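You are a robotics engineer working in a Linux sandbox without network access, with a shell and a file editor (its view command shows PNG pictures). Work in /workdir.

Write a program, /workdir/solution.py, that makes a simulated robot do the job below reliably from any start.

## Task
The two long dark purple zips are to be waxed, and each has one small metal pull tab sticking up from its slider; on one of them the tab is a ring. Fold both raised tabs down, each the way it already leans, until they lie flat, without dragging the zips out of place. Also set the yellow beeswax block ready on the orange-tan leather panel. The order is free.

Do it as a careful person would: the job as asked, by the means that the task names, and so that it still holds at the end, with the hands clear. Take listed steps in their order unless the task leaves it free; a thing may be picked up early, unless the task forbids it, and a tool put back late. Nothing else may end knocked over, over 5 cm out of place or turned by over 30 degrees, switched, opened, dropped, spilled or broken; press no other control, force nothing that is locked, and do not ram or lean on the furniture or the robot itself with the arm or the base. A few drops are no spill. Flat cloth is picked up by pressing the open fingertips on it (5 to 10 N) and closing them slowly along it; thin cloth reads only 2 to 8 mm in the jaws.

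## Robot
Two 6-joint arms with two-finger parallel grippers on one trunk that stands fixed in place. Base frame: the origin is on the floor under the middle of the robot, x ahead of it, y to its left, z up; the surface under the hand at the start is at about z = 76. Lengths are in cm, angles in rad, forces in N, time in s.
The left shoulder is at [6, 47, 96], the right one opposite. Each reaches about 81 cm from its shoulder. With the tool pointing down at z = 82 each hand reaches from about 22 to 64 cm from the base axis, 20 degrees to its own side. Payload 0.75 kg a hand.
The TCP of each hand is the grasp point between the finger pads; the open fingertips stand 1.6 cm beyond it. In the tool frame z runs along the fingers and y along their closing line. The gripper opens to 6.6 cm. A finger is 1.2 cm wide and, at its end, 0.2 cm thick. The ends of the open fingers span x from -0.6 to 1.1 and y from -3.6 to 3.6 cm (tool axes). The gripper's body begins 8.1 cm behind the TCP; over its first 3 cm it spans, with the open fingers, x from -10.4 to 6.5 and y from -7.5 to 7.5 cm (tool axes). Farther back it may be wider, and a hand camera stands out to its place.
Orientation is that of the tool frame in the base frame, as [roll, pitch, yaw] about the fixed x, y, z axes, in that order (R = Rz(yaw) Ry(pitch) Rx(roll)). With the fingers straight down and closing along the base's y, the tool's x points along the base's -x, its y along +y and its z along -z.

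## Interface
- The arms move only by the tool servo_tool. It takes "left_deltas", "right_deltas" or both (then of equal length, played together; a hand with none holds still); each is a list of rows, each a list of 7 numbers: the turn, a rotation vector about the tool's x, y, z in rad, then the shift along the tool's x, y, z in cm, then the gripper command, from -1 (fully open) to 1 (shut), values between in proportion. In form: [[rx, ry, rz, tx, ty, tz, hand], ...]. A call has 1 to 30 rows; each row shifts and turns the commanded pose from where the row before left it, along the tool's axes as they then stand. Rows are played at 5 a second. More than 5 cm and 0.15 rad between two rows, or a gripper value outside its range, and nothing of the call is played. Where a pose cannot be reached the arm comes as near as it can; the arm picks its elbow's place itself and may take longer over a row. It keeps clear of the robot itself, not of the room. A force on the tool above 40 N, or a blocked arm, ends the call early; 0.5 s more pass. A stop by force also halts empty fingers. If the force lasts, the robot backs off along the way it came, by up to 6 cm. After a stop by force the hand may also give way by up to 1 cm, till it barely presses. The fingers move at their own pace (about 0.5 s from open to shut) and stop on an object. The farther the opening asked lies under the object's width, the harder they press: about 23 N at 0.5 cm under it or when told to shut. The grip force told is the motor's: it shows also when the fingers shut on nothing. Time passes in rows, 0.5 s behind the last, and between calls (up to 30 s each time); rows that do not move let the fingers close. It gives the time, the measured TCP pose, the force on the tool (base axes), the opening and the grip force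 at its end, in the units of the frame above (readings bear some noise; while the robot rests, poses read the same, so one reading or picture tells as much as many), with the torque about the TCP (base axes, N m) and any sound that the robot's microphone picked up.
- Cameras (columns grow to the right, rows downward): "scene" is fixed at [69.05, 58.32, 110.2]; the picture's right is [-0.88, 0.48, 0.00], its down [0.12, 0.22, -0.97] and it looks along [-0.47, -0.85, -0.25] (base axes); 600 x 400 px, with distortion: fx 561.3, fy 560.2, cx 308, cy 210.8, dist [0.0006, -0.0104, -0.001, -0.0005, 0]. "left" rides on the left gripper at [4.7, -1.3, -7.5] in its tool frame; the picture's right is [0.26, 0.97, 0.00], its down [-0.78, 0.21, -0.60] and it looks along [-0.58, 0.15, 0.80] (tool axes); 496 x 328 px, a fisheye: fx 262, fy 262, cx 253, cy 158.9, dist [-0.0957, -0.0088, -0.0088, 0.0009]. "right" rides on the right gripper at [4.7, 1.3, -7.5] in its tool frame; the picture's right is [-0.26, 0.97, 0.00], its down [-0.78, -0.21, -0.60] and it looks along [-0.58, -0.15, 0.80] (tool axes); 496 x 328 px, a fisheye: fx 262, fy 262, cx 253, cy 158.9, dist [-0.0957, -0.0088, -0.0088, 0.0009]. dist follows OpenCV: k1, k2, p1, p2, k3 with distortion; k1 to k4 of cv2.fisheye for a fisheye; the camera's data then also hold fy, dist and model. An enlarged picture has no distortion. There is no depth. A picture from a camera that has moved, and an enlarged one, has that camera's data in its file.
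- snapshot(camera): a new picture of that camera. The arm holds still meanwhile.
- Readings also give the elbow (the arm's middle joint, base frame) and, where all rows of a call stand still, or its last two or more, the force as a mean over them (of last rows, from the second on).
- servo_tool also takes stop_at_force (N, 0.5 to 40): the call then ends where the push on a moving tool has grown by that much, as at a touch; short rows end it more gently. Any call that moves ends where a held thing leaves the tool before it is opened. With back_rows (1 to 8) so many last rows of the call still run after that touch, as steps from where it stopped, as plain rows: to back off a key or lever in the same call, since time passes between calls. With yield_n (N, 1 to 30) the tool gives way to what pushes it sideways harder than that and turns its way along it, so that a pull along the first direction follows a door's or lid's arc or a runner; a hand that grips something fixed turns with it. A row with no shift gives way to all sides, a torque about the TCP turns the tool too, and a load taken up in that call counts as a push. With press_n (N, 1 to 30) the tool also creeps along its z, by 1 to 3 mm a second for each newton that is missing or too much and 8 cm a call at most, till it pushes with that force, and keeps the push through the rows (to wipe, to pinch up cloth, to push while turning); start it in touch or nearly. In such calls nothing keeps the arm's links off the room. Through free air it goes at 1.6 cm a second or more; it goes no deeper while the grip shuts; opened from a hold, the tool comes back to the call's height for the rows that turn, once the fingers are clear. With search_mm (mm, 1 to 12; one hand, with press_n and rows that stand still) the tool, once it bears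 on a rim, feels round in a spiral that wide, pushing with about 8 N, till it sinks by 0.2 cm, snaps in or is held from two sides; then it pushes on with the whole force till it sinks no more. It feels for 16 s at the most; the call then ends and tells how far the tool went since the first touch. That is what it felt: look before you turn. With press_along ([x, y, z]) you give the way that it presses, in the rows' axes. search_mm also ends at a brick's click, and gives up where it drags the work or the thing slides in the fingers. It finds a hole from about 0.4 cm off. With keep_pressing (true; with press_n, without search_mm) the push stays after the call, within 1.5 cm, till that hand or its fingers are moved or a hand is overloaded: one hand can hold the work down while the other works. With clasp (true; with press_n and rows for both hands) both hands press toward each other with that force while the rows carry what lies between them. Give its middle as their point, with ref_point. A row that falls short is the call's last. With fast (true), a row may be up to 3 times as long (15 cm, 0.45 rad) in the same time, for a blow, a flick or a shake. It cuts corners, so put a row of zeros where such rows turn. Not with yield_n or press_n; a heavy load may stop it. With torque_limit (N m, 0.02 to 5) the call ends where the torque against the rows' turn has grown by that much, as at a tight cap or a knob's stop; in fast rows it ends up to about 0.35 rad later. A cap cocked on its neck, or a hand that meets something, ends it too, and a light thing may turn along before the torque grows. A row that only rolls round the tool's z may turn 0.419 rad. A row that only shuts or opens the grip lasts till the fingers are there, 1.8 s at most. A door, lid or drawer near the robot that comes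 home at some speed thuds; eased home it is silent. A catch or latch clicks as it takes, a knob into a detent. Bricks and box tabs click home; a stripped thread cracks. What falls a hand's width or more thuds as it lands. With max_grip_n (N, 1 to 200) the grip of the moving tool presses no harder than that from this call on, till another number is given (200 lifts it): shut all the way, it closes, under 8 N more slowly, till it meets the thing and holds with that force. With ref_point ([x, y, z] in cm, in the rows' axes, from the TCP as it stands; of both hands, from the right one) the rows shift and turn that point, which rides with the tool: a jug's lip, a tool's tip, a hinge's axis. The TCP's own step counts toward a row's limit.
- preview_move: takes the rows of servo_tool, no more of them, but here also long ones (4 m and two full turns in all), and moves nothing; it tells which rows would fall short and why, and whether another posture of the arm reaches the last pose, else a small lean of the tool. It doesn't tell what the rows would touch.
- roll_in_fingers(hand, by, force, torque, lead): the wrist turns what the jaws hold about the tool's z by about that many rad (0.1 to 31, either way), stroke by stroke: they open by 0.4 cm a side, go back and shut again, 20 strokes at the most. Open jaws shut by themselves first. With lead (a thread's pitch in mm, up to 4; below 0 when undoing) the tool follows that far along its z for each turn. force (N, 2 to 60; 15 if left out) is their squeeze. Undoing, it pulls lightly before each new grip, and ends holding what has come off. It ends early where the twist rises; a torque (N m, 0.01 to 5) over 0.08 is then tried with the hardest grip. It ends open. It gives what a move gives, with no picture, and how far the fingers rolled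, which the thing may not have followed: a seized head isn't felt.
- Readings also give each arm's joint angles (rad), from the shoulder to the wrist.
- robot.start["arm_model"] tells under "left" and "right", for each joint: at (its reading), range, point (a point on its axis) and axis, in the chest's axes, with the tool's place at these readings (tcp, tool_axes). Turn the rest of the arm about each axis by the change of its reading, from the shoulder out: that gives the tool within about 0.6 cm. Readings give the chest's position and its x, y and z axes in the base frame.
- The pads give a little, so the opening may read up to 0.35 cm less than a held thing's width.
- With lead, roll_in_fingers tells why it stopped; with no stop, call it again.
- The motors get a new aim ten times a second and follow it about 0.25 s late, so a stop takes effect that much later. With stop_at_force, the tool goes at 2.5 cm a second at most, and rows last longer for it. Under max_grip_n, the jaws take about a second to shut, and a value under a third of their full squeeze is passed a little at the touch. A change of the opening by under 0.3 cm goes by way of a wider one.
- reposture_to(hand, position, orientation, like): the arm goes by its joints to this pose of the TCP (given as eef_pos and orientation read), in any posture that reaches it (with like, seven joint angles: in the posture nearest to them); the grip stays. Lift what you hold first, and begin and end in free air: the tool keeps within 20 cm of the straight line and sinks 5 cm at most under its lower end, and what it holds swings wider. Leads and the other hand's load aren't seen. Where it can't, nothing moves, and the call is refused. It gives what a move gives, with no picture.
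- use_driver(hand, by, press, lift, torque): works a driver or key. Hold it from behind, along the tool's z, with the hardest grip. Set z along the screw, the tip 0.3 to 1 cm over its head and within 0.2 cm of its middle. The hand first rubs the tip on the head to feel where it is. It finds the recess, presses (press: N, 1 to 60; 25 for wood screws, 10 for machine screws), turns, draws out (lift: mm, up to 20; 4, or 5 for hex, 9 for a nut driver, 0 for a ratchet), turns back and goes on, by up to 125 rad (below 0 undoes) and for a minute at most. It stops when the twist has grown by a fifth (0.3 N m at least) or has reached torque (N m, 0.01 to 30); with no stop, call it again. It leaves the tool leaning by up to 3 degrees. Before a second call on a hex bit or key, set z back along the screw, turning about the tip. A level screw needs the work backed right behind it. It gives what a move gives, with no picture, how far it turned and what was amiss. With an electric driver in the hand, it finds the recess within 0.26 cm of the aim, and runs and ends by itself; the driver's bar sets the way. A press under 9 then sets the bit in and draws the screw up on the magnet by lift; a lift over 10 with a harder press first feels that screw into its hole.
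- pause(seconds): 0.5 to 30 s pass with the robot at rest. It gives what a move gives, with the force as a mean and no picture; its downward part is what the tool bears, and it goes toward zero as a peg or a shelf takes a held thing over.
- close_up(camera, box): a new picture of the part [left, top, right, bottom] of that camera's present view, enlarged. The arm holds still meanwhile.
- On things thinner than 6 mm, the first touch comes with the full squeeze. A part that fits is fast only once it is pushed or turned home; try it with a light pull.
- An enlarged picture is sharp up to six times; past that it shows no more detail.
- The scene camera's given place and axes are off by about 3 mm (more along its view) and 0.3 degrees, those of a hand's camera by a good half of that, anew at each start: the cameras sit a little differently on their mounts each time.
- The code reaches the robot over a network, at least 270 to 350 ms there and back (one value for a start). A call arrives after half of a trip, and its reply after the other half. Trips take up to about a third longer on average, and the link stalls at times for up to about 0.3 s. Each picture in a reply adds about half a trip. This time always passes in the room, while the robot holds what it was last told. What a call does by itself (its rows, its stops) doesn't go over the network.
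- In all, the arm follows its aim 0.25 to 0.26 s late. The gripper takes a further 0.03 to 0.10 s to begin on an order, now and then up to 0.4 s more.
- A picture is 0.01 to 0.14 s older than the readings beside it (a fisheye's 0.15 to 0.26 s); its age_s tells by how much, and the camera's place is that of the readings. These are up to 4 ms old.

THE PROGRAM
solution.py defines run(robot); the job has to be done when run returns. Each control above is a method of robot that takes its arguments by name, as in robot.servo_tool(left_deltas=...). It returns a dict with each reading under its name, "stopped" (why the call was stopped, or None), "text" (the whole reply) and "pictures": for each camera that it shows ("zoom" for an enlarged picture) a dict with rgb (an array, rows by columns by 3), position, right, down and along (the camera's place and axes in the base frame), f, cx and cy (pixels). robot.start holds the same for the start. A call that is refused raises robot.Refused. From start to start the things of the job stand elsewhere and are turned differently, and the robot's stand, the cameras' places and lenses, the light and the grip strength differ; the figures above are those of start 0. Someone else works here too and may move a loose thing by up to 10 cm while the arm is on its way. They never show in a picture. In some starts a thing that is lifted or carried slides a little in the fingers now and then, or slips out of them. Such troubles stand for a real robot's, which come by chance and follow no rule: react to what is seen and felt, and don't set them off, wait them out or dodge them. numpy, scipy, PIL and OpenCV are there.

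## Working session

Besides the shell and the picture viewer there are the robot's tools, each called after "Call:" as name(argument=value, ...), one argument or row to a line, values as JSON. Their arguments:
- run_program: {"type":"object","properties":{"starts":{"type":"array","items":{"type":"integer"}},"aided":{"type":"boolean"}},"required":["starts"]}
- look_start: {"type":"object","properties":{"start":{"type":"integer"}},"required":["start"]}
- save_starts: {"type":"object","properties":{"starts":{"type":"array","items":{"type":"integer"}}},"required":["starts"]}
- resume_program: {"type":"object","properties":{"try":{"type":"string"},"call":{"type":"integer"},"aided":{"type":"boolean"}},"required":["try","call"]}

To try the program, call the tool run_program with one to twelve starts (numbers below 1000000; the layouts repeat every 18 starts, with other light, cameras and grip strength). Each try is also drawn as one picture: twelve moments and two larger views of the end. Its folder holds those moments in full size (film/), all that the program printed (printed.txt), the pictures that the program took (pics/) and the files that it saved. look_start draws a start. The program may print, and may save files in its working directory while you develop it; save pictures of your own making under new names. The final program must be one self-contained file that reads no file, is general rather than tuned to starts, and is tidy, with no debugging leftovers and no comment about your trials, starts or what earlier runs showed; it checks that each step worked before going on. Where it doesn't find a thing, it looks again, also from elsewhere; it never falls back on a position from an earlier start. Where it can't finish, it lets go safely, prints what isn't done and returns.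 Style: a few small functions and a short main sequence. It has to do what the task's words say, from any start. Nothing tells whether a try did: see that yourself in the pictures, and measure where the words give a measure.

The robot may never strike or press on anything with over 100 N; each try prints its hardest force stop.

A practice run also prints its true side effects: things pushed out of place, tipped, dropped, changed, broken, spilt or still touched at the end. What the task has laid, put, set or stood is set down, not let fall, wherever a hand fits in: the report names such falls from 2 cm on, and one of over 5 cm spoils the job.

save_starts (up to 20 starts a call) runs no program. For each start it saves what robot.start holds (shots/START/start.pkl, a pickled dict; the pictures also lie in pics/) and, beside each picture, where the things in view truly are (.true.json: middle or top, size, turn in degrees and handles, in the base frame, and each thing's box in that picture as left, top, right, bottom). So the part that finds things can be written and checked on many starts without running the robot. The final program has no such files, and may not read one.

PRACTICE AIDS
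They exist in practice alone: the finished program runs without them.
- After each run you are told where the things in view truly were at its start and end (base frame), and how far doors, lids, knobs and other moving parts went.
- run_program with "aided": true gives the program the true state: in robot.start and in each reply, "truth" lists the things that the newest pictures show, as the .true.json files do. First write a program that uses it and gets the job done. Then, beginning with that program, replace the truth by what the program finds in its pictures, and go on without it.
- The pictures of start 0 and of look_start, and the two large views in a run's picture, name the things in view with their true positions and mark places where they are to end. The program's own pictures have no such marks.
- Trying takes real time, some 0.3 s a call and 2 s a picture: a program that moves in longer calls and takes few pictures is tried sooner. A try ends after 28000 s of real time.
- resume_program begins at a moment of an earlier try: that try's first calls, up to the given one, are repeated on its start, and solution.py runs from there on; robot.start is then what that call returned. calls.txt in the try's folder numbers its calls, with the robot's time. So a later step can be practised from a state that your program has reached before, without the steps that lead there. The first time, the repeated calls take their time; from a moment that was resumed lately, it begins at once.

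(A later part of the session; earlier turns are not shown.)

Call:
run_program(
  starts=[1,10],
  aided=true,
)

```text
start 1: the program ran to its end; ended at 182 s after 101 calls; force stops 0; side effects: none; picture: runs/007_start1/film.png
truly, at the start (base frame, cm): zip pull middle [58.5, 6.4, 77.2], turned to 60.0 degrees (shut 0.0, open 165.0); zip pull middle [58.9, 13.7, 77.3], turned to 60.0 degrees (shut 0.0, open 165.0); beeswax block middle [46.6, 3.3, 77.0], turned -42.0 degrees; stiff leather panel middle [55.8, -8.8, 76.1], turned -36.0 degrees; stiff leather panel middle [38.5, -12.4, 76.1], turned -139.0 degrees; felt dauber middle [37.1, -25.1, 78.7], turned -135.0 degrees; zip pull middle [58.8, 16.6, 76.5], turned to -0.0 degrees (shut 0.0, open 165.0); zip tape middle [58.4, 11.0, 76.4], turned to 0.0 degrees (shut 0.0, open 100.0); zip slider middle [59.3, 13.2, 76.2], slid to -0.0 (shut 0.0, open 36.4); stiff leather panel middle [49.9, -23.7, 76.1], turned -130.0 degrees; zip tape middle [57.8, 7.1, 76.2], turned to 0.0 degrees (shut 0.0, open 100.0); zip slider middle [58.1, 6.9, 76.2], slid to 0.0 (shut 0.0, open 31.2); zip tape middle [60.5, 12.4, 76.3], turned to -0.0 degrees (shut 0.0, open 100.0); zip tape middle [61.1, 14.0, 76.1], turned to -0.0 degrees (shut 0.0, open 100.0); zip pull middle [62.8, 19.7, 76.7], turned to -0.0 degrees (shut 0.0, open 165.0); zip tape middle [63.1, 14.5, 76.3], turned to 0.4 degrees (shut 0.0, open 100.0)
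truly, at the end (base frame, cm): zip pull middle [58.5, 6.3, 76.5], turned to -0.0 degrees (shut 0.0, open 165.0); zip pull middle [58.3, 14.3, 76.5], turned to -0.0 degrees (shut 0.0, open 165.0); beeswax block middle [46.6, 3.3, 77.0], turned -42.0 degrees; stiff leather panel middle [55.8, -8.8, 76.1], turned -36.0 degrees; felt dauber middle [37.1, -25.1, 78.7], turned -135.0 degrees; nail brush middle [46.3, -34.3, 77.7], turned -45.0 degrees; stiff leather panel middle [38.5, -12.4, 76.1], turned -139.0 degrees; stiff leather panel middle [49.9, -23.7, 76.1], turned -130.0 degrees; empty bobbin middle [60.1, -31.8, 76.6], turned -55.0 degrees; zip pull middle [58.8, 16.6, 76.5], turned to -0.0 degrees (shut 0.0, open 165.0)
truly, parts that move: zip pull turns from 0 (shut) to 165 (open) degrees: 60 at the start, -0 to 60 on the way, -0 at the end; zip pull turns from 0 (shut) to 165 (open) degrees: 60 at the start, -0 to 60 on the way, -0 at the end; zip pull turns from 0 (shut) to 165 (open) degrees: -0 at the start, -0 to -0 on the way, -0 at the end; zip tape turns from 0 (shut) to 100 (open) degrees: 0 at the start, 0 to 0 on the way, 0 at the end; zip slider slides from 0 (shut) to 364 (open) mm: -0 at the start, -0 to 0.2 on the way, 0 at the end; zip tape turns from 0 (shut) to 100 (open) degrees: 0 at the start, -0.4 to 0 on the way, -0.4 at the end; zip slider slides from 0 (shut) to 312 (open) mm: 0 at the start, 0 to 2.5 on the way, -0 at the end; zip tape turns from 0 (shut) to 100 (open) degrees: -0 at the start, -0 to -0 on the way, 0 at the end
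[(array([59.19, 13.65, 76.5 ]), array([-0.7 ,  0.72, -0.  ]), np.float64(119.99999999999999), np.float32(0.0732518)), (array([58.29,  7.  , 76.5 ]), array([ 0.7 , -0.72,  0.  ]), np.float64(55.0), np.float32(0.06402992))]
[]

start 10: the program ran to its end; ended at 182 s after 111 calls; force stops 0; side effects: none; picture: runs/007_start10/film.png
truly, at the start (base frame, cm): zip pull middle [36.9, -4.1, 77.2], turned to 60.0 degrees (shut 0.0, open 165.0); zip pull middle [32.0, 1.3, 77.3], turned to 60.0 degrees (shut 0.0, open 165.0); beeswax block middle [32.9, -16.9, 77.0], turned 2.0 degrees; stiff leather panel middle [50.0, -18.0, 76.1], turned -67.0 degrees; sewing needle middle [39.6, 18.9, 78.7], turned 56.0 degrees; sewing needle middle [39.4, 18.4, 78.1], turned 56.0 degrees; sewing needle middle [39.2, 19.8, 78.5], turned 57.0 degrees; sewing needle middle [39.5, 19.2, 78.0], turned 56.0 degrees; zip tape middle [38.8, 12.5, 76.1], turned to -0.4 degrees (shut 0.0, open 100.0); zip tape middle [39.2, 10.5, 76.1], turned to -0.0 degrees (shut 0.0, open 100.0); sewing needle middle [39.3, 19.7, 77.2], turned 57.0 degrees; chunky zip middle [41.6, 16.2, 76.2], turned -90.0 degrees; printed needle cork middle [34.5, 18.9, 77.5], turned 64.0 degrees; zip tape middle [44.5, 12.3, 76.2], turned to 0.6 degrees (shut 0.0, open 100.0); zip tape middle [38.0, 7.6, 76.2], turned to -0.4 degrees (shut 0.0, open 100.0); zip tape middle [36.2, 16.0, 76.1], turned to -0.0 degrees (shut 0.0, open 100.0)
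truly, at the end (base frame, cm): zip pull middle [37.2, -4.4, 76.5], turned to -0.0 degrees (shut 0.0, open 165.0); zip pull middle [31.2, 2.0, 76.5], turned to -0.0 degrees (shut 0.0, open 165.0); beeswax block middle [32.9, -16.9, 77.0], turned 2.0 degrees; stiff leather panel middle [50.0, -18.0, 76.1], turned -67.0 degrees; thread cone middle [35.3, 37.3, 80.8], turned 105.0 degrees; linen thread roll middle [35.4, 29.5, 77.9], turned -92.0 degrees; thread cone middle [43.0, 37.0, 80.8], turned -93.0 degrees; clear cone sleeve middle [43.0, 37.0, 80.1], turned -93.0 degrees; thread end middle [29.9, 41.0, 76.2]; linen thread roll middle [35.3, 23.8, 77.7], turned -102.0 degrees; stiff leather panel middle [36.0, -31.5, 76.1], turned -94.0 degrees; thread end middle [33.5, 22.3, 76.0]; thread spool middle [43.2, 29.7, 77.7], turned -96.0 degrees; printed needle cork middle [34.5, 18.9, 77.5], turned 64.0 degrees; sewing needle middle [39.2, 19.8, 78.5], turned 57.0 degrees; plain needle cork middle [41.7, 25.0, 77.4], turned 52.0 degrees
truly, parts that move: zip pull turns from 0 (shut) to 165 (open) degrees: 60 at the start, 16.9 to 60 on the way, 16.9 at the end; zip pull turns from 0 (shut) to 165 (open) degrees: 60 at the start, 10.8 to 60 on the way, 10.8 at the end; zip tape turns from 0 (shut) to 100 (open) degrees: -0.4 at the start, -0.4 to -0.4 on the way, -0.4 at the end; zip tape turns from 0 (shut) to 100 (open) degrees: -0 at the start, -0 to -0 on the way, -0 at the end; zip tape turns from 0 (shut) to 100 (open) degrees: 0.6 at the start, 0.6 to 0.6 on the way, 0.6 at the end; zip tape turns from 0 (shut) to 100 (open) degrees: -0.4 at the start, -0.4 to -0.3 on the way, -0.3 at the end; zip tape turns from 0 (shut) to 100 (open) degrees: -0 at the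 start, -0 to -0 on the way, -0 at the end; zip tape turns from 0 (shut) to 100 (open) degrees: 0 at the start, 0 to 0 on the way, 0 at the end
[(array([32.55,  1.48, 76.5 ]), array([-1.  ,  0.01, -0.  ]), np.float64(125.00000000000001), np.float32(0.048865892)), (array([36.45, -4.08, 76.5 ]), array([ 1.  , -0.01,  0.  ]), np.float64(57.5), np.float32(0.048258685))]
[]
```

```bash
cd /workdir; cat runs/007_start1/trace.txt | sed 's/  */ /g; s/ None//' | cut -c1-120
```

```text
left [-0.84 0.52 5.04] [ 1.75 -1.04 0.83] [29.0, -18.4, -1.7] [(60.0, [59.2, 13.4, 76.5])]
left [-1.52 -0.04 5.79] [ 1.44 -0.99 -0.79] [-30.5, 18.7, -1.4] [(60.0, [59.2, 13.4, 76.5])]
left [-1.67 -0.09 4.83] [ 1.49 -1.16 -0.65] [-28.6, 16.6, 1.0] [(60.0, [59.2, 13.4, 76.5])]
left [-1.85 -0.13 4.54] [ 1.25 -1.06 -0.92] [9.9, -5.6, 5.0] [(60.0, [59.2, 13.4, 76.5])]
left [-1.27 0.01 2.88] [ 1.5 -1.24 0.29] [19.3, -11.5, 1.3] [(60.0, [59.2, 13.4, 76.5])]
left [-0.36 0.24 1.23] [ 1.9 -1.33 1.69] [32.3, -19.2, -5.1] [(60.0, [59.2, 13.4, 76.5])]
left [0.17 0.37 1.37] [ 2.12 -1.13 1.55] [30.5, -18.4, -4.8] [(60.0, [59.2, 13.4, 76.5])]
left [0.3 0.29 1.19] [ 2.17 -0.93 1.53] [29.3, -18.8, -4.6] [(53.4, [59.2, 13.4, 76.5])]
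left [0.58 0.15 1.01] [ 2.26 -0.93 1.5 ] [29.2, -18.6, -3.9] [(39.5, [59.2, 13.4, 76.5])]
left [0.75 0.05 0.76] [ 2.28 -0.93 1.49] [29.2, -18.8, -5.3] [(25.9, [59.2, 13.4, 76.5])]
left [0.88 0.06 0.45] [ 2.29 -0.88 1.55] [28.4, -17.9, -5.5] [(11.2, [59.2, 13.4, 76.5])]
left [1.05 0.07 0.21] [ 2.31 -0.82 1.56] [28.9, -16.3, -6.0] [(0.4, [59.2, 13.4, 76.5])]
left [ 1.24 -0. 0.2 ] [ 2.34 -0.89 1.45] [27.8, -18.0, -5.0] [(-0.0, [59.2, 13.4, 76.5])]
left [ 0.46 -0.25 0.14] [ 1.68 -0.54 1.53] [-1.6, -0.2, 7.0] [(-0.0, [59.5, 13.2, 76.5])]
left [ 1.36 -0.04 2.6 ] [ 0.71 -0.46 3.52] [-5.4, 2.8, -7.8] [(-0.0, [58.8, 13.7, 76.5])]
left [-2.88 -0.02 5.74] [0.03 0. 0.14] [5.1, -3.4, 5.7] [(60.0, [58.2, 6.7, 76.5])]
left [-3.07 -0.05 4.75] [ 0.42 -0.33 0.75] [-17.3, 11.6, 2.9] [(60.0, [58.2, 6.7, 76.5])]
left [-2.18 0.11 4.67] [ 0.24 -0.33 0.76] [-18.2, 14.0, 1.8] [(60.0, [58.2, 6.7, 76.5])]
left [-1.86 0.17 4.24] [ 0.18 -0.46 0.83] [-18.6, 14.3, 2.0] [(60.0, [58.2, 6.7, 76.5])]
left [-1.37 -0.03 3.98] [ 0.15 -0.31 0.74] [-18.9, 14.4, 1.6] [(60.0, [58.2, 6.7, 76.5])]
left [-1.4 -0.07 3.33] [ 0.35 -0.43 0.92] [-17.5, 13.4, 4.0] [(60.0, [58.2, 6.7, 76.5])]
left [-0.79 0.01 3.09] [ 0.21 -0.34 0.87] [-20.2, 15.0, 2.2] [(60.0, [58.2, 6.7, 76.5])]
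left [-0.57 0.06 2.67] [ 0.18 -0.39 0.83] [-20.0, 15.0, 2.7] [(60.0, [58.2, 6.7, 76.5])]
left [-0.44 0.02 2.21] [ 0.27 -0.48 0.86] [-19.1, 15.1, 2.9] [(60.0, [58.2, 6.7, 76.5])]
left [-0.2 0.03 2.12] [ 0.26 -0.5 0.76] [-19.9, 17.2, 3.1] [(60.0, [58.2, 6.7, 76.5])]
left [-0.05 -0.03 1.84] [ 0.29 -0.47 0.78] [-21.3, 16.0, 2.4] [(60.0, [58.2, 6.7, 76.5])]
left [ 0.24 -0.01 1.58] [ 0.22 -0.4 0.81] [-20.9, 16.8, 3.8] [(60.0, [58.2, 6.7, 76.5])]
left [ 0.29 -0.02 1.32] [ 0.28 -0.45 0.78] [-21.4, 16.3, 4.0] [(60.0, [58.2, 6.7, 76.5])]
left [ 0.54 -0.03 1.05] [ 0.26 -0.39 0.83] [-21.4, 17.7, 3.1] [(60.0, [58.2, 6.7, 76.5])]
left [ 0.72 -0. 0.76] [ 0.24 -0.38 0.86] [-21.7, 17.2, 3.1] [(44.8, [58.2, 6.7, 76.5])]
left [0.87 0.03 0.54] [ 0.24 -0.41 0.83] [-22.1, 17.2, 3.1] [(28.9, [58.2, 6.7, 76.5])]
left [1.07 0. 0.26] [ 0.22 -0.39 0.87] [-22.0, 17.6, 3.4] [(5.1, [58.2, 6.7, 76.5])]
left [ 1.21 -0. 0.18] [ 0.21 -0.37 0.8 ] [-21.8, 16.3, 4.0] [(-0.0, [58.2, 6.7, 76.5])]
left [1.49 0.02 0.1 ] [ 0.01 -0.19 0.88] [-11.2, 8.9, 8.5] [(-0.1, [58.4, 6.5, 76.5])]
left [ 0.68 -0.09 2.32] [ 0.59 -0.46 3.74] [-4.5, 3.8, -8.4] [(-0.0, [57.9, 7.0, 76.5])]
```

```bash
cd /workdir; ls; ls dev runs; cat dev/core.py
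```

```text
dev
pics
runs
shots
solution.py
start0
dev:
al11.pkl
al13.pkl
al14.pkl
al16.pkl
al17.pkl
al2.pkl
al3.pkl
al5.pkl
al6.pkl
al7.pkl
ba.py
base.py
carve.py
core.py
det.py
sheet.py
sheet0.png
sheet12.png
sheet15.png
sheet3.png
sheet6.png
sheet9.png
show.py
t2.py
t3.py
v.png

runs:
002_start0
003_start1
003_start8
004_start13
004_start16
004_start17
004_start2
004_start5
004_start7
005_start4
006_start11
006_start14
006_start3
006_start6
007_start1
007_start10
import itertools

import cv2
import numpy as np
from scipy import ndimage as ndi
from scipy.optimize import least_squares
from scipy.spatial.transform import Rotation

UP = np.array([0.0, 0.0, 1.0])
TABLE = 76.0                    # height of the work surface
ZIP_TOP = TABLE + 0.5           # height of the zips' teeth, labels and tab hinges
TIP = 1.6                       # from the TCP to the fingertips
WRIST = 20.0                    # from the TCP back to the wrist
WRIST_REACH = 58.0              # from the shoulder to the wrist, the elbow still a little bent
TRAVEL = 92.0                   # TCP height that clears everything on the table
OPEN, SHUT = -1.0, 1.0


class Trouble(Exception):
    """A step that could not be done."""


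# ---------------------------------------------------------------- geometry

def unit(v):
    return v / np.linalg.norm(v, axis=-1, keepdims=True)


def level(v):
    return np.array([v[0], v[1], 0.0])


def turn(rotvec):
    return Rotation.from_rotvec(rotvec).as_matrix()


def tool_frame(z, ahead):
    """Tool axes with the fingers along z and the hand camera looking towards `ahead`."""
    x = -unit(ahead - z * (ahead @ z))
    return np.column_stack([x, np.cross(z, x), z])


def axes(view):
    return np.column_stack([view["right"], view["down"], view["along"]])


def project(view, points):
    q = (points - view["position"]) @ axes(view)
    xy = q[..., :2] / np.maximum(q[..., 2:], 1e-3)
    if "dist" in view:
        r, k = np.linalg.norm(xy, axis=-1, keepdims=True) + 1e-9, view["dist"]
        if view["model"] == "fisheye":
            t = np.arctan(r)
            xy = xy * t / r * np.polyval([*k[::-1], 1.0], t * t)
        else:
            xy = xy * np.polyval([k[1], k[0], 1.0], np.minimum(r * r, 1.0))
    return xy * [view["f"], view.get("fy", view["f"])] + [view["cx"], view["cy"]]


def sample(view, image, points):
    """What the image shows at a grid of points in space; NaN outside the picture."""
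    uv = project(view, points).astype(np.float32).reshape(len(points), -1, 2)
    out = cv2.remap(image.astype(np.float32), uv, None, cv2.INTER_LINEAR, borderValue=[np.nan] * 4)
    return out.reshape(points.shape[:-1] + image.shape[2:])


def level_grid(centre, along, half, step, z):
    """A level square of points: rows follow `along`, columns go to its left."""
    s = np.arange(-half, half, step)
    return level(centre) + z * UP + s[:, None, None] * along + s[:, None] * np.cross(UP, along)


# ---------------------------------------------------------------- arms

class Arm:
    """One arm. Poses are true ones: the readings put right by `error` (rotation vector, shift)."""

    def __init__(self, robot, hand):
        self.robot, self.hand, self.reply = robot, hand, robot.start
        self.shoulder = np.add(robot.start["chest position"], robot.start["arm_model"][hand]["point"][1])
        self.error, self.grip = np.zeros(6), OPEN
        self.aim = self.read()
        self.start_view, self.start_pose = robot.start["pictures"][hand], self.read()

    def read(self):
        angles = self.reply[self.hand + "_orientation"]
        return np.array(self.reply[self.hand + "_eef_pos"]), Rotation.from_euler("xyz", angles).as_matrix()

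    def pose(self):
        p, R = self.read()
        return p + self.error[3:], turn(self.error[:3]) @ R

    def tip(self):
        p, R = self.pose()
        return p + TIP * R[:, 2]

    def distance(self, point):
        return np.linalg.norm(level(point - self.shoulder))

    def upright(self, point):
        """The steepest direction of the fingers with which the TCP reaches the point."""
        out = unit(level(point - self.shoulder))
        for tilt in np.radians(np.arange(46)):
            z = out * np.sin(tilt) - UP * np.cos(tilt)
            if np.linalg.norm(point - WRIST * z - self.shoulder) < WRIST_REACH:
                return z
        raise Trouble("a place is out of reach")

    def play(self, p, R, step=3.0, rest=0, **options):
        """Carry the commanded pose (as the motors read it) straight to p, R."""
        p0, R0 = self.aim
        spin = Rotation.from_matrix(R0.T @ R).as_rotvec()
        n = int(max(np.linalg.norm(p - p0) / step, np.linalg.norm(spin) / 0.12)) + 1
        rows = [[*spin / n, *(R0 @ turn(spin * i / n)).T @ (p - p0) / n, self.grip] for i in range(n)]
        rows = np.array(rows + [[0.0] * 6 + [self.grip]] * rest).tolist()
        for i in range(0, len(rows), 30):
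            self.reply = self.robot.servo_tool(**{self.hand + "_deltas": rows[i:i + 30]}, **options)
            if self.reply["stopped"]:
                break
        lost = self.reply["stopped"] or np.linalg.norm(self.read()[0] - p) > 4.0
        self.aim = self.read() if lost else (p, R)
        return not lost

    def move(self, p, R, **options):
        return self.play(p - self.error[3:], turn(-self.error[:3]) @ R, **options)

    def nudge(self, shift, **options):
        return self.play(self.aim[0] + shift, self.aim[1], **options)

    def come_down(self, p, R, over=3.0):
        """Arrive from above, so that joint friction does not leave the tool too low."""
        self.move(p + over * UP, R)
        self.move(p, R, rest=2)

    def rise(self):
        self.nudge(UP * max(TRAVEL - self.pose()[0][2], 0.0))

    def park(self):
        self.rise()
        self.move(self.shoulder + [22.0, -0.28 * self.shoulder[1], 8.0], tool_frame(-UP, np.array([1.0, 0, 0])))

    def look(self, point, half):
        """An enlarged picture of the hand camera round the point."""
        (p0, R0), (p, R) = self.start_pose, self.pose()
        u, v = project(self.start_view, p0 + R0 @ R.T @ (point - p))
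        rows, cols = self.start_view["rgb"].shape[:2]
        u, v = int(np.clip(u, half, cols - half)), int(np.clip(v, half, rows - half))
        self.reply = dict(self.reply, **self.robot.close_up(camera=self.hand, box=[u - half, v - half, u + half, v + half]))
        return dict(self.reply["pictures"]["zoom"], hand=self.hand, tcp=self.read()[0])


# ---------------------------------------------------------------- true camera poses

def corrected(view, error):
    R, tcp = turn(error[:3]), view["tcp"]
    return dict(view, position=tcp + R @ (view["position"] - tcp) + error[3:],
                **{k: R @ view[k] for k in ("right", "down", "along")})


def features(view, grid):
    """Upright SIFT features of the view laid flat on the grid: their places and descriptors."""
    flat = sample(view, view["rgb"].mean(2), grid)
    inside = ndi.binary_erosion(np.isfinite(flat), iterations=4).astype(np.uint8)
    grey = (255 * (np.nan_to_num(flat) / 255) ** 0.7).astype(np.uint8)
    sift = cv2.SIFT_create(contrastThreshold=0.015)
    keys = list({k.pt: k for k in sift.detect(grey, inside)}.values())
    if len(keys) < 10:
        raise Trouble("a picture of the zips shows too little")
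    for k in keys:
        k.angle = 0
    keys, descriptors = sift.compute(grey, keys)
    places = grid[0, 0] + np.array([k.pt for k in keys]) @ [grid[0, 1] - grid[0, 0], grid[1, 0] - grid[0, 0]]
    return places, np.sqrt(descriptors / descriptors.sum(1, keepdims=True))


def matches(first, second, gate):
    """Places, in two flattened views, of the same features; at most `gate` apart."""
    cost = np.sqrt(np.maximum(2 - 2 * first[1] @ second[1].T, 0))
    cost[np.linalg.norm(first[0][:, None] - second[0], axis=2) > gate] = 2
    j, (best, runner_up) = cost.argmin(1), np.sort(cost, 1)[:, :2].T
    good = (best < np.minimum(0.6, 0.85 * runner_up)) & (cost.argmin(0)[j] == np.arange(len(j)))
    p, q = first[0][good], second[0][j[good]]
    if len(p) >= 8:
        fits = cv2.estimateAffine2D(p[:, :2].copy(), q[:, :2].copy(), ransacReprojThreshold=0.45)[1].ravel() > 0
        if fits.sum() >= 8:
            return p[fits], q[fits]
    return p[:0], q[:0]


def misfit(errors, views, i, j, rays_i, rays_j, flatness):
    """How far matched rays miss each other, leave the zips' level, and stray from the readings."""
    errors = errors.reshape(-1, 6)
    moved = [corrected(v, e) for v, e in zip(views, errors)]
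    places, frames = np.array([v["position"] for v in moved]), np.array([axes(v) for v in moved])
    u, w = np.einsum("nij,nj->ni", frames[i], rays_i), np.einsum("nij,nj->ni", frames[j], rays_j)
    normal, base = np.cross(u, w), places[j] - places[i]
    bu, bw = np.cross(base, u), np.cross(base, w)
    miss = (base * normal).sum(1) / np.sqrt((bu ** 2 + bw ** 2).sum(1)) / 0.001
    height = places[i, 2] + u[:, 2] * (bw * normal).sum(1) / (normal ** 2).sum(1) - ZIP_TOP
    hands = np.array([v["hand"] for v in views])
    shared = np.array([errors[hands == h].mean(0) for h in hands])
    return np.r_[miss / (1 + miss ** 2 / 2) ** 0.35, 3 * np.tanh(height / 0.6) * np.sqrt(flatness / len(i)),
                 (shared / np.repeat([0.15, 0.8], 3)).ravel(), ((errors - shared) / np.repeat([0.015, 0.2], 3)).ravel()]


def align(views, centre, along):
    """The error of each view's pose, found by making all views of the zips agree."""
    grid, errors = level_grid(centre, along, 8.0, 0.03, ZIP_TOP), np.zeros((len(views), 6))
    for gate, flatness in ((8.0, 300), (2.0, 10), (0.9, 10)):
        moved = [corrected(v, e) for v, e in zip(views, errors)]
        found = [features(v, grid) for v in moved]
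        pairs = [(i, j, (p - moved[i]["position"]) @ axes(moved[i]), (q - moved[j]["position"]) @ axes(moved[j]))
                 for i, j in itertools.combinations(range(len(views)), 2)
                 for p, q in zip(*matches(found[i], found[j], gate))]
        if len(pairs) < 100:
            raise Trouble("the pictures of the zips do not fit together")
        i, j, rays_i, rays_j = map(np.array, zip(*pairs))
        errors = least_squares(misfit, errors.ravel(), x_scale=np.tile(np.repeat([0.05, 1.0], 3), len(views)), ftol=1e-4,
                               args=(views, i, j, unit(rays_i), unit(rays_j), flatness)).x.reshape(-1, 6)
    return errors


# ---------------------------------------------------------------- pull tabs

def thin_dark(views, grid, heights, step):
    """For points over the grid: how well all views show something dark there that is thin along the zips."""
    points = grid + heights[:, None, None, None] * UP
    tones = []
    for view in views:
        grey = ndi.gaussian_filter(view["rgb"].mean(2), 1.0)
        light = np.nanpercentile(sample(view, grey, grid), 80)
        tones.append(np.nan_to_num(sample(view, grey, points) / light, nan=0.2))
    root = np.sqrt(tones)
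    groove = np.minimum(ndi.grey_closing(root, size=(1, 1, int(1.3 / step), 1)) - root, 0.4)
    return np.sqrt(groove).mean(0) ** 2 * np.clip((0.6 - np.sort(tones, 0)[-2]) / 0.25, 0, 1)


def raised_tabs(views, centre, along, least=0.025):
    """Leaning plates over the zips, the clearest first: (hinge, level direction of the lean)."""
    step = 0.06
    grid, heights = level_grid(centre, along, 6.5, step, ZIP_TOP)[:, ::2], np.arange(0.2, 2.0, step)
    volume = thin_dark(views, grid, heights, step)
    angles = np.radians(np.r_[20:81:2.5, 100:161:2.5])
    scores = np.array([np.mean([np.roll(volume[np.abs(heights - r * np.sin(t)).argmin()], -round(r * np.cos(t) / step), 0)
                                for r in np.arange(0.6, 1.85, step)], 0) for t in angles])
    scores = ndi.gaussian_filter(scores, (0, 0.7, 2.5)) - ndi.gaussian_filter(scores, (0, 6, 2.5))
    tabs = []
    while scores.max() > least and len(tabs) < 4:
        k, i, j = np.unravel_index(scores.argmax(), scores.shape)
        tabs.append((grid[i, j], along * np.sign(np.cos(angles[k])), np.degrees(angles[k]), scores.max()))
        scores[:, np.linalg.norm(grid - grid[i, j], axis=2) < 3.0] = 0
    return tabs


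def side_views(arm, centre, along, distance):
    """Three low pictures of the zips' ends from the arm's own side, and one from above."""
    side = np.cross(UP, along)
    side *= np.sign(side[1] * arm.shoulder[1])
    spots = [level(centre) + distance * (side * np.cos(t) - along * np.sin(t)) + (TABLE + 6) * UP
             for t in np.radians(np.arange(-30, 36, 5))]
    spots = [p for p in spots if p[0] > 24 and arm.distance(p) < 69]
    if len(spots) < 3:
        raise Trouble("the zips' ends are out of reach")
    views = []
    for p in (spots[0], spots[len(spots) // 2], spots[-1]):
        arm.come_down(p, tool_frame(arm.upright(p), centre - p), over=3.0 if views else TRAVEL - p[2])
        views.append(arm.look(centre, 80))
    p = level(centre) + side + (TABLE + 13) * UP
    p -= unit(level(p - arm.shoulder)) * max(arm.distance(p) - 67, 0)
    arm.come_down(p, tool_frame(arm.upright(p), -side))
    views.append(arm.look(centre, 100))
    arm.park()
    return views


def survey(arms, centre, along, distance=15.0):
    """Look at the zips' ends from both sides, learn the arms' errors, and find the raised tabs."""
    views = [view for arm in arms for view in side_views(arm, centre, along, distance)]
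    errors = align(views, centre, along)
    for arm in arms:
        arm.error = [e for v, e in zip(views, errors) if v["hand"] == arm.hand][-1]
    LOG.append(dict(views=views, errors=errors, centre=centre, along=along))
    return raised_tabs([corrected(v, e) for v, e in zip(views, errors)], centre, along)


def glide(arm, goal, way, note=None):
    """Bring the fingertips to the goal along a line, in short steps that make up for joint friction."""
    lag = 0.0
    for _ in range(60):
        rest = goal - arm.tip()
        ahead = rest @ way
        if note: note()
        if ahead < 0.08 or (lag > 1.2 and ahead < 0.8):
            return
        stride = min(ahead + 0.05, 0.3 if ahead < 3 else 0.5)
        arm.nudge(stride * way + 0.7 * (rest - ahead * way))
        lag = max(0.0, lag + stride - 2 * (ahead - (goal - arm.tip()) @ way))


def press(arm, force):
    arm.nudge(np.zeros(3), rest=9, press_n=force, press_along=(-UP @ arm.aim[1]).tolist())


def fold(arm, hinge, lean, note=None):
    """Push the tab over with the shut fingertips, slanting down the way it leans, and press it flat."""
    goal, way = hinge + 1.15 * lean + 0.15 * UP, unit(0.7 * lean - UP)
    side = np.cross(UP, lean)
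    R = tool_frame(arm.upright(goal + 3 * UP + 1.5 * unit(level(goal - arm.shoulder))), -side * np.sign(side[1] * arm.shoulder[1]))
    start = goal - 7.0 * way - TIP * R[:, 2]
    arm.grip = SHUT
    arm.come_down(start, R, over=TRAVEL - start[2])
    glide(arm, goal, way, note)
    press(arm, 3)
    note()
    arm.aim = arm.read()
    arm.nudge(6 * UP)
    note()
    arm.grip = OPEN
```

```bash
cd /workdir; diff dev/core.py solution.py; cat dev/show.py dev/sheet.py; ls shots/0 shots/0/pics
```

```text
318a319,340
> LOG=[]
> import pickle
> np.set_printoptions(precision=2, suppress=True, linewidth=160)
> def run(robot):
>     T={tuple(t['pivot']):t for t in robot.start['truth'] if t['name']=='zip pull' and t['now']>30}
>     T=sorted(T.values(),key=lambda t:t['centre'][2])
>     b=unit(level(-np.array(T[0]['axis']))); a=np.cross(b,UP); c=np.mean([t['pivot'] for t in T],0)
>     arms=[Arm(robot,'right'),Arm(robot,'left')]
>     for arm in arms: arm.park()
>     tabs=survey(arms,c,a); print(tabs)
>     out=open('trace.txt','w')
>     for hinge,lean,*_ in tabs[:2]:
>         arm=min(arms,key=lambda m:m.distance(hinge))
>         def note():
>             d=arm.tip()-hinge
>             tr=[(t['now'],t['pivot']) for t in arm.reply.get('truth',[]) if t['name']=='zip pull' and np.linalg.norm(np.array(t['pivot'])-hinge)<1.8]
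>             print(arm.hand,np.array([d@lean,d@np.cross(UP,lean),d[2]]),arm.aim[0]-arm.read()[0],arm.reply[arm.hand+'_force'],tr,arm.reply['stopped'],file=out)
>         fold(arm,hinge,lean,note)
>         arm.park()
>     out.close()
>     print(survey(arms,c,a))
>     pickle.dump(dict(T=T,log=LOG),open('log.pkl','wb'))
import cv2,numpy as np
def grid(ims,n,path='/workdir/dev/v.png',size=None):
    ims=[np.clip(i,0,255).astype(np.uint8) for i in ims]
    ims=[cv2.cvtColor(i,cv2.COLOR_GRAY2RGB) if i.ndim==2 else i for i in ims]
    if size: ims=[cv2.resize(i,(size,int(size*i.shape[0]/i.shape[1])),interpolation=cv2.INTER_AREA) for i in ims]
    H=max(i.shape[0] for i in ims); W=max(i.shape[1] for i in ims)
    ims=[cv2.copyMakeBorder(np.ascontiguousarray(i),0,H-i.shape[0]+2,0,W-i.shape[1]+2,0) for i in ims]
    while len(ims)%n: ims.append(np.zeros_like(ims[0]))
    cv2.imwrite(path,np.vstack([np.hstack(ims[i:i+n]) for i in range(0,len(ims),n)])[...,::-1])
import pickle, numpy as np, cv2, sys
def load(s): return pickle.load(open(f'/workdir/shots/{s}/start.pkl','rb'))
if __name__=='__main__':
  for k in range(0,18,3):
    rows=[]
    for s in range(k,k+3):
        p=load(s)['pictures']
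        ims=[cv2.copyMakeBorder(p[c]['rgb'],0,400-p[c]['rgb'].shape[0],0,0,0) for c in ('scene','right','left')]
        r=np.ascontiguousarray(np.hstack(ims)); cv2.putText(r,str(s),(10,30),0,1,(0,255,0),2)
        rows.append(r)
    cv2.imwrite(f'/workdir/dev/sheet{k}.png',np.vstack(rows)[...,::-1])
shots/0:
pics
start.pkl

shots/0/pics:
000_left.json
000_left.png
000_left.true.json
000_right.json
000_right.png
000_right.true.json
000_scene.json
000_scene.png
000_scene.true.json
```

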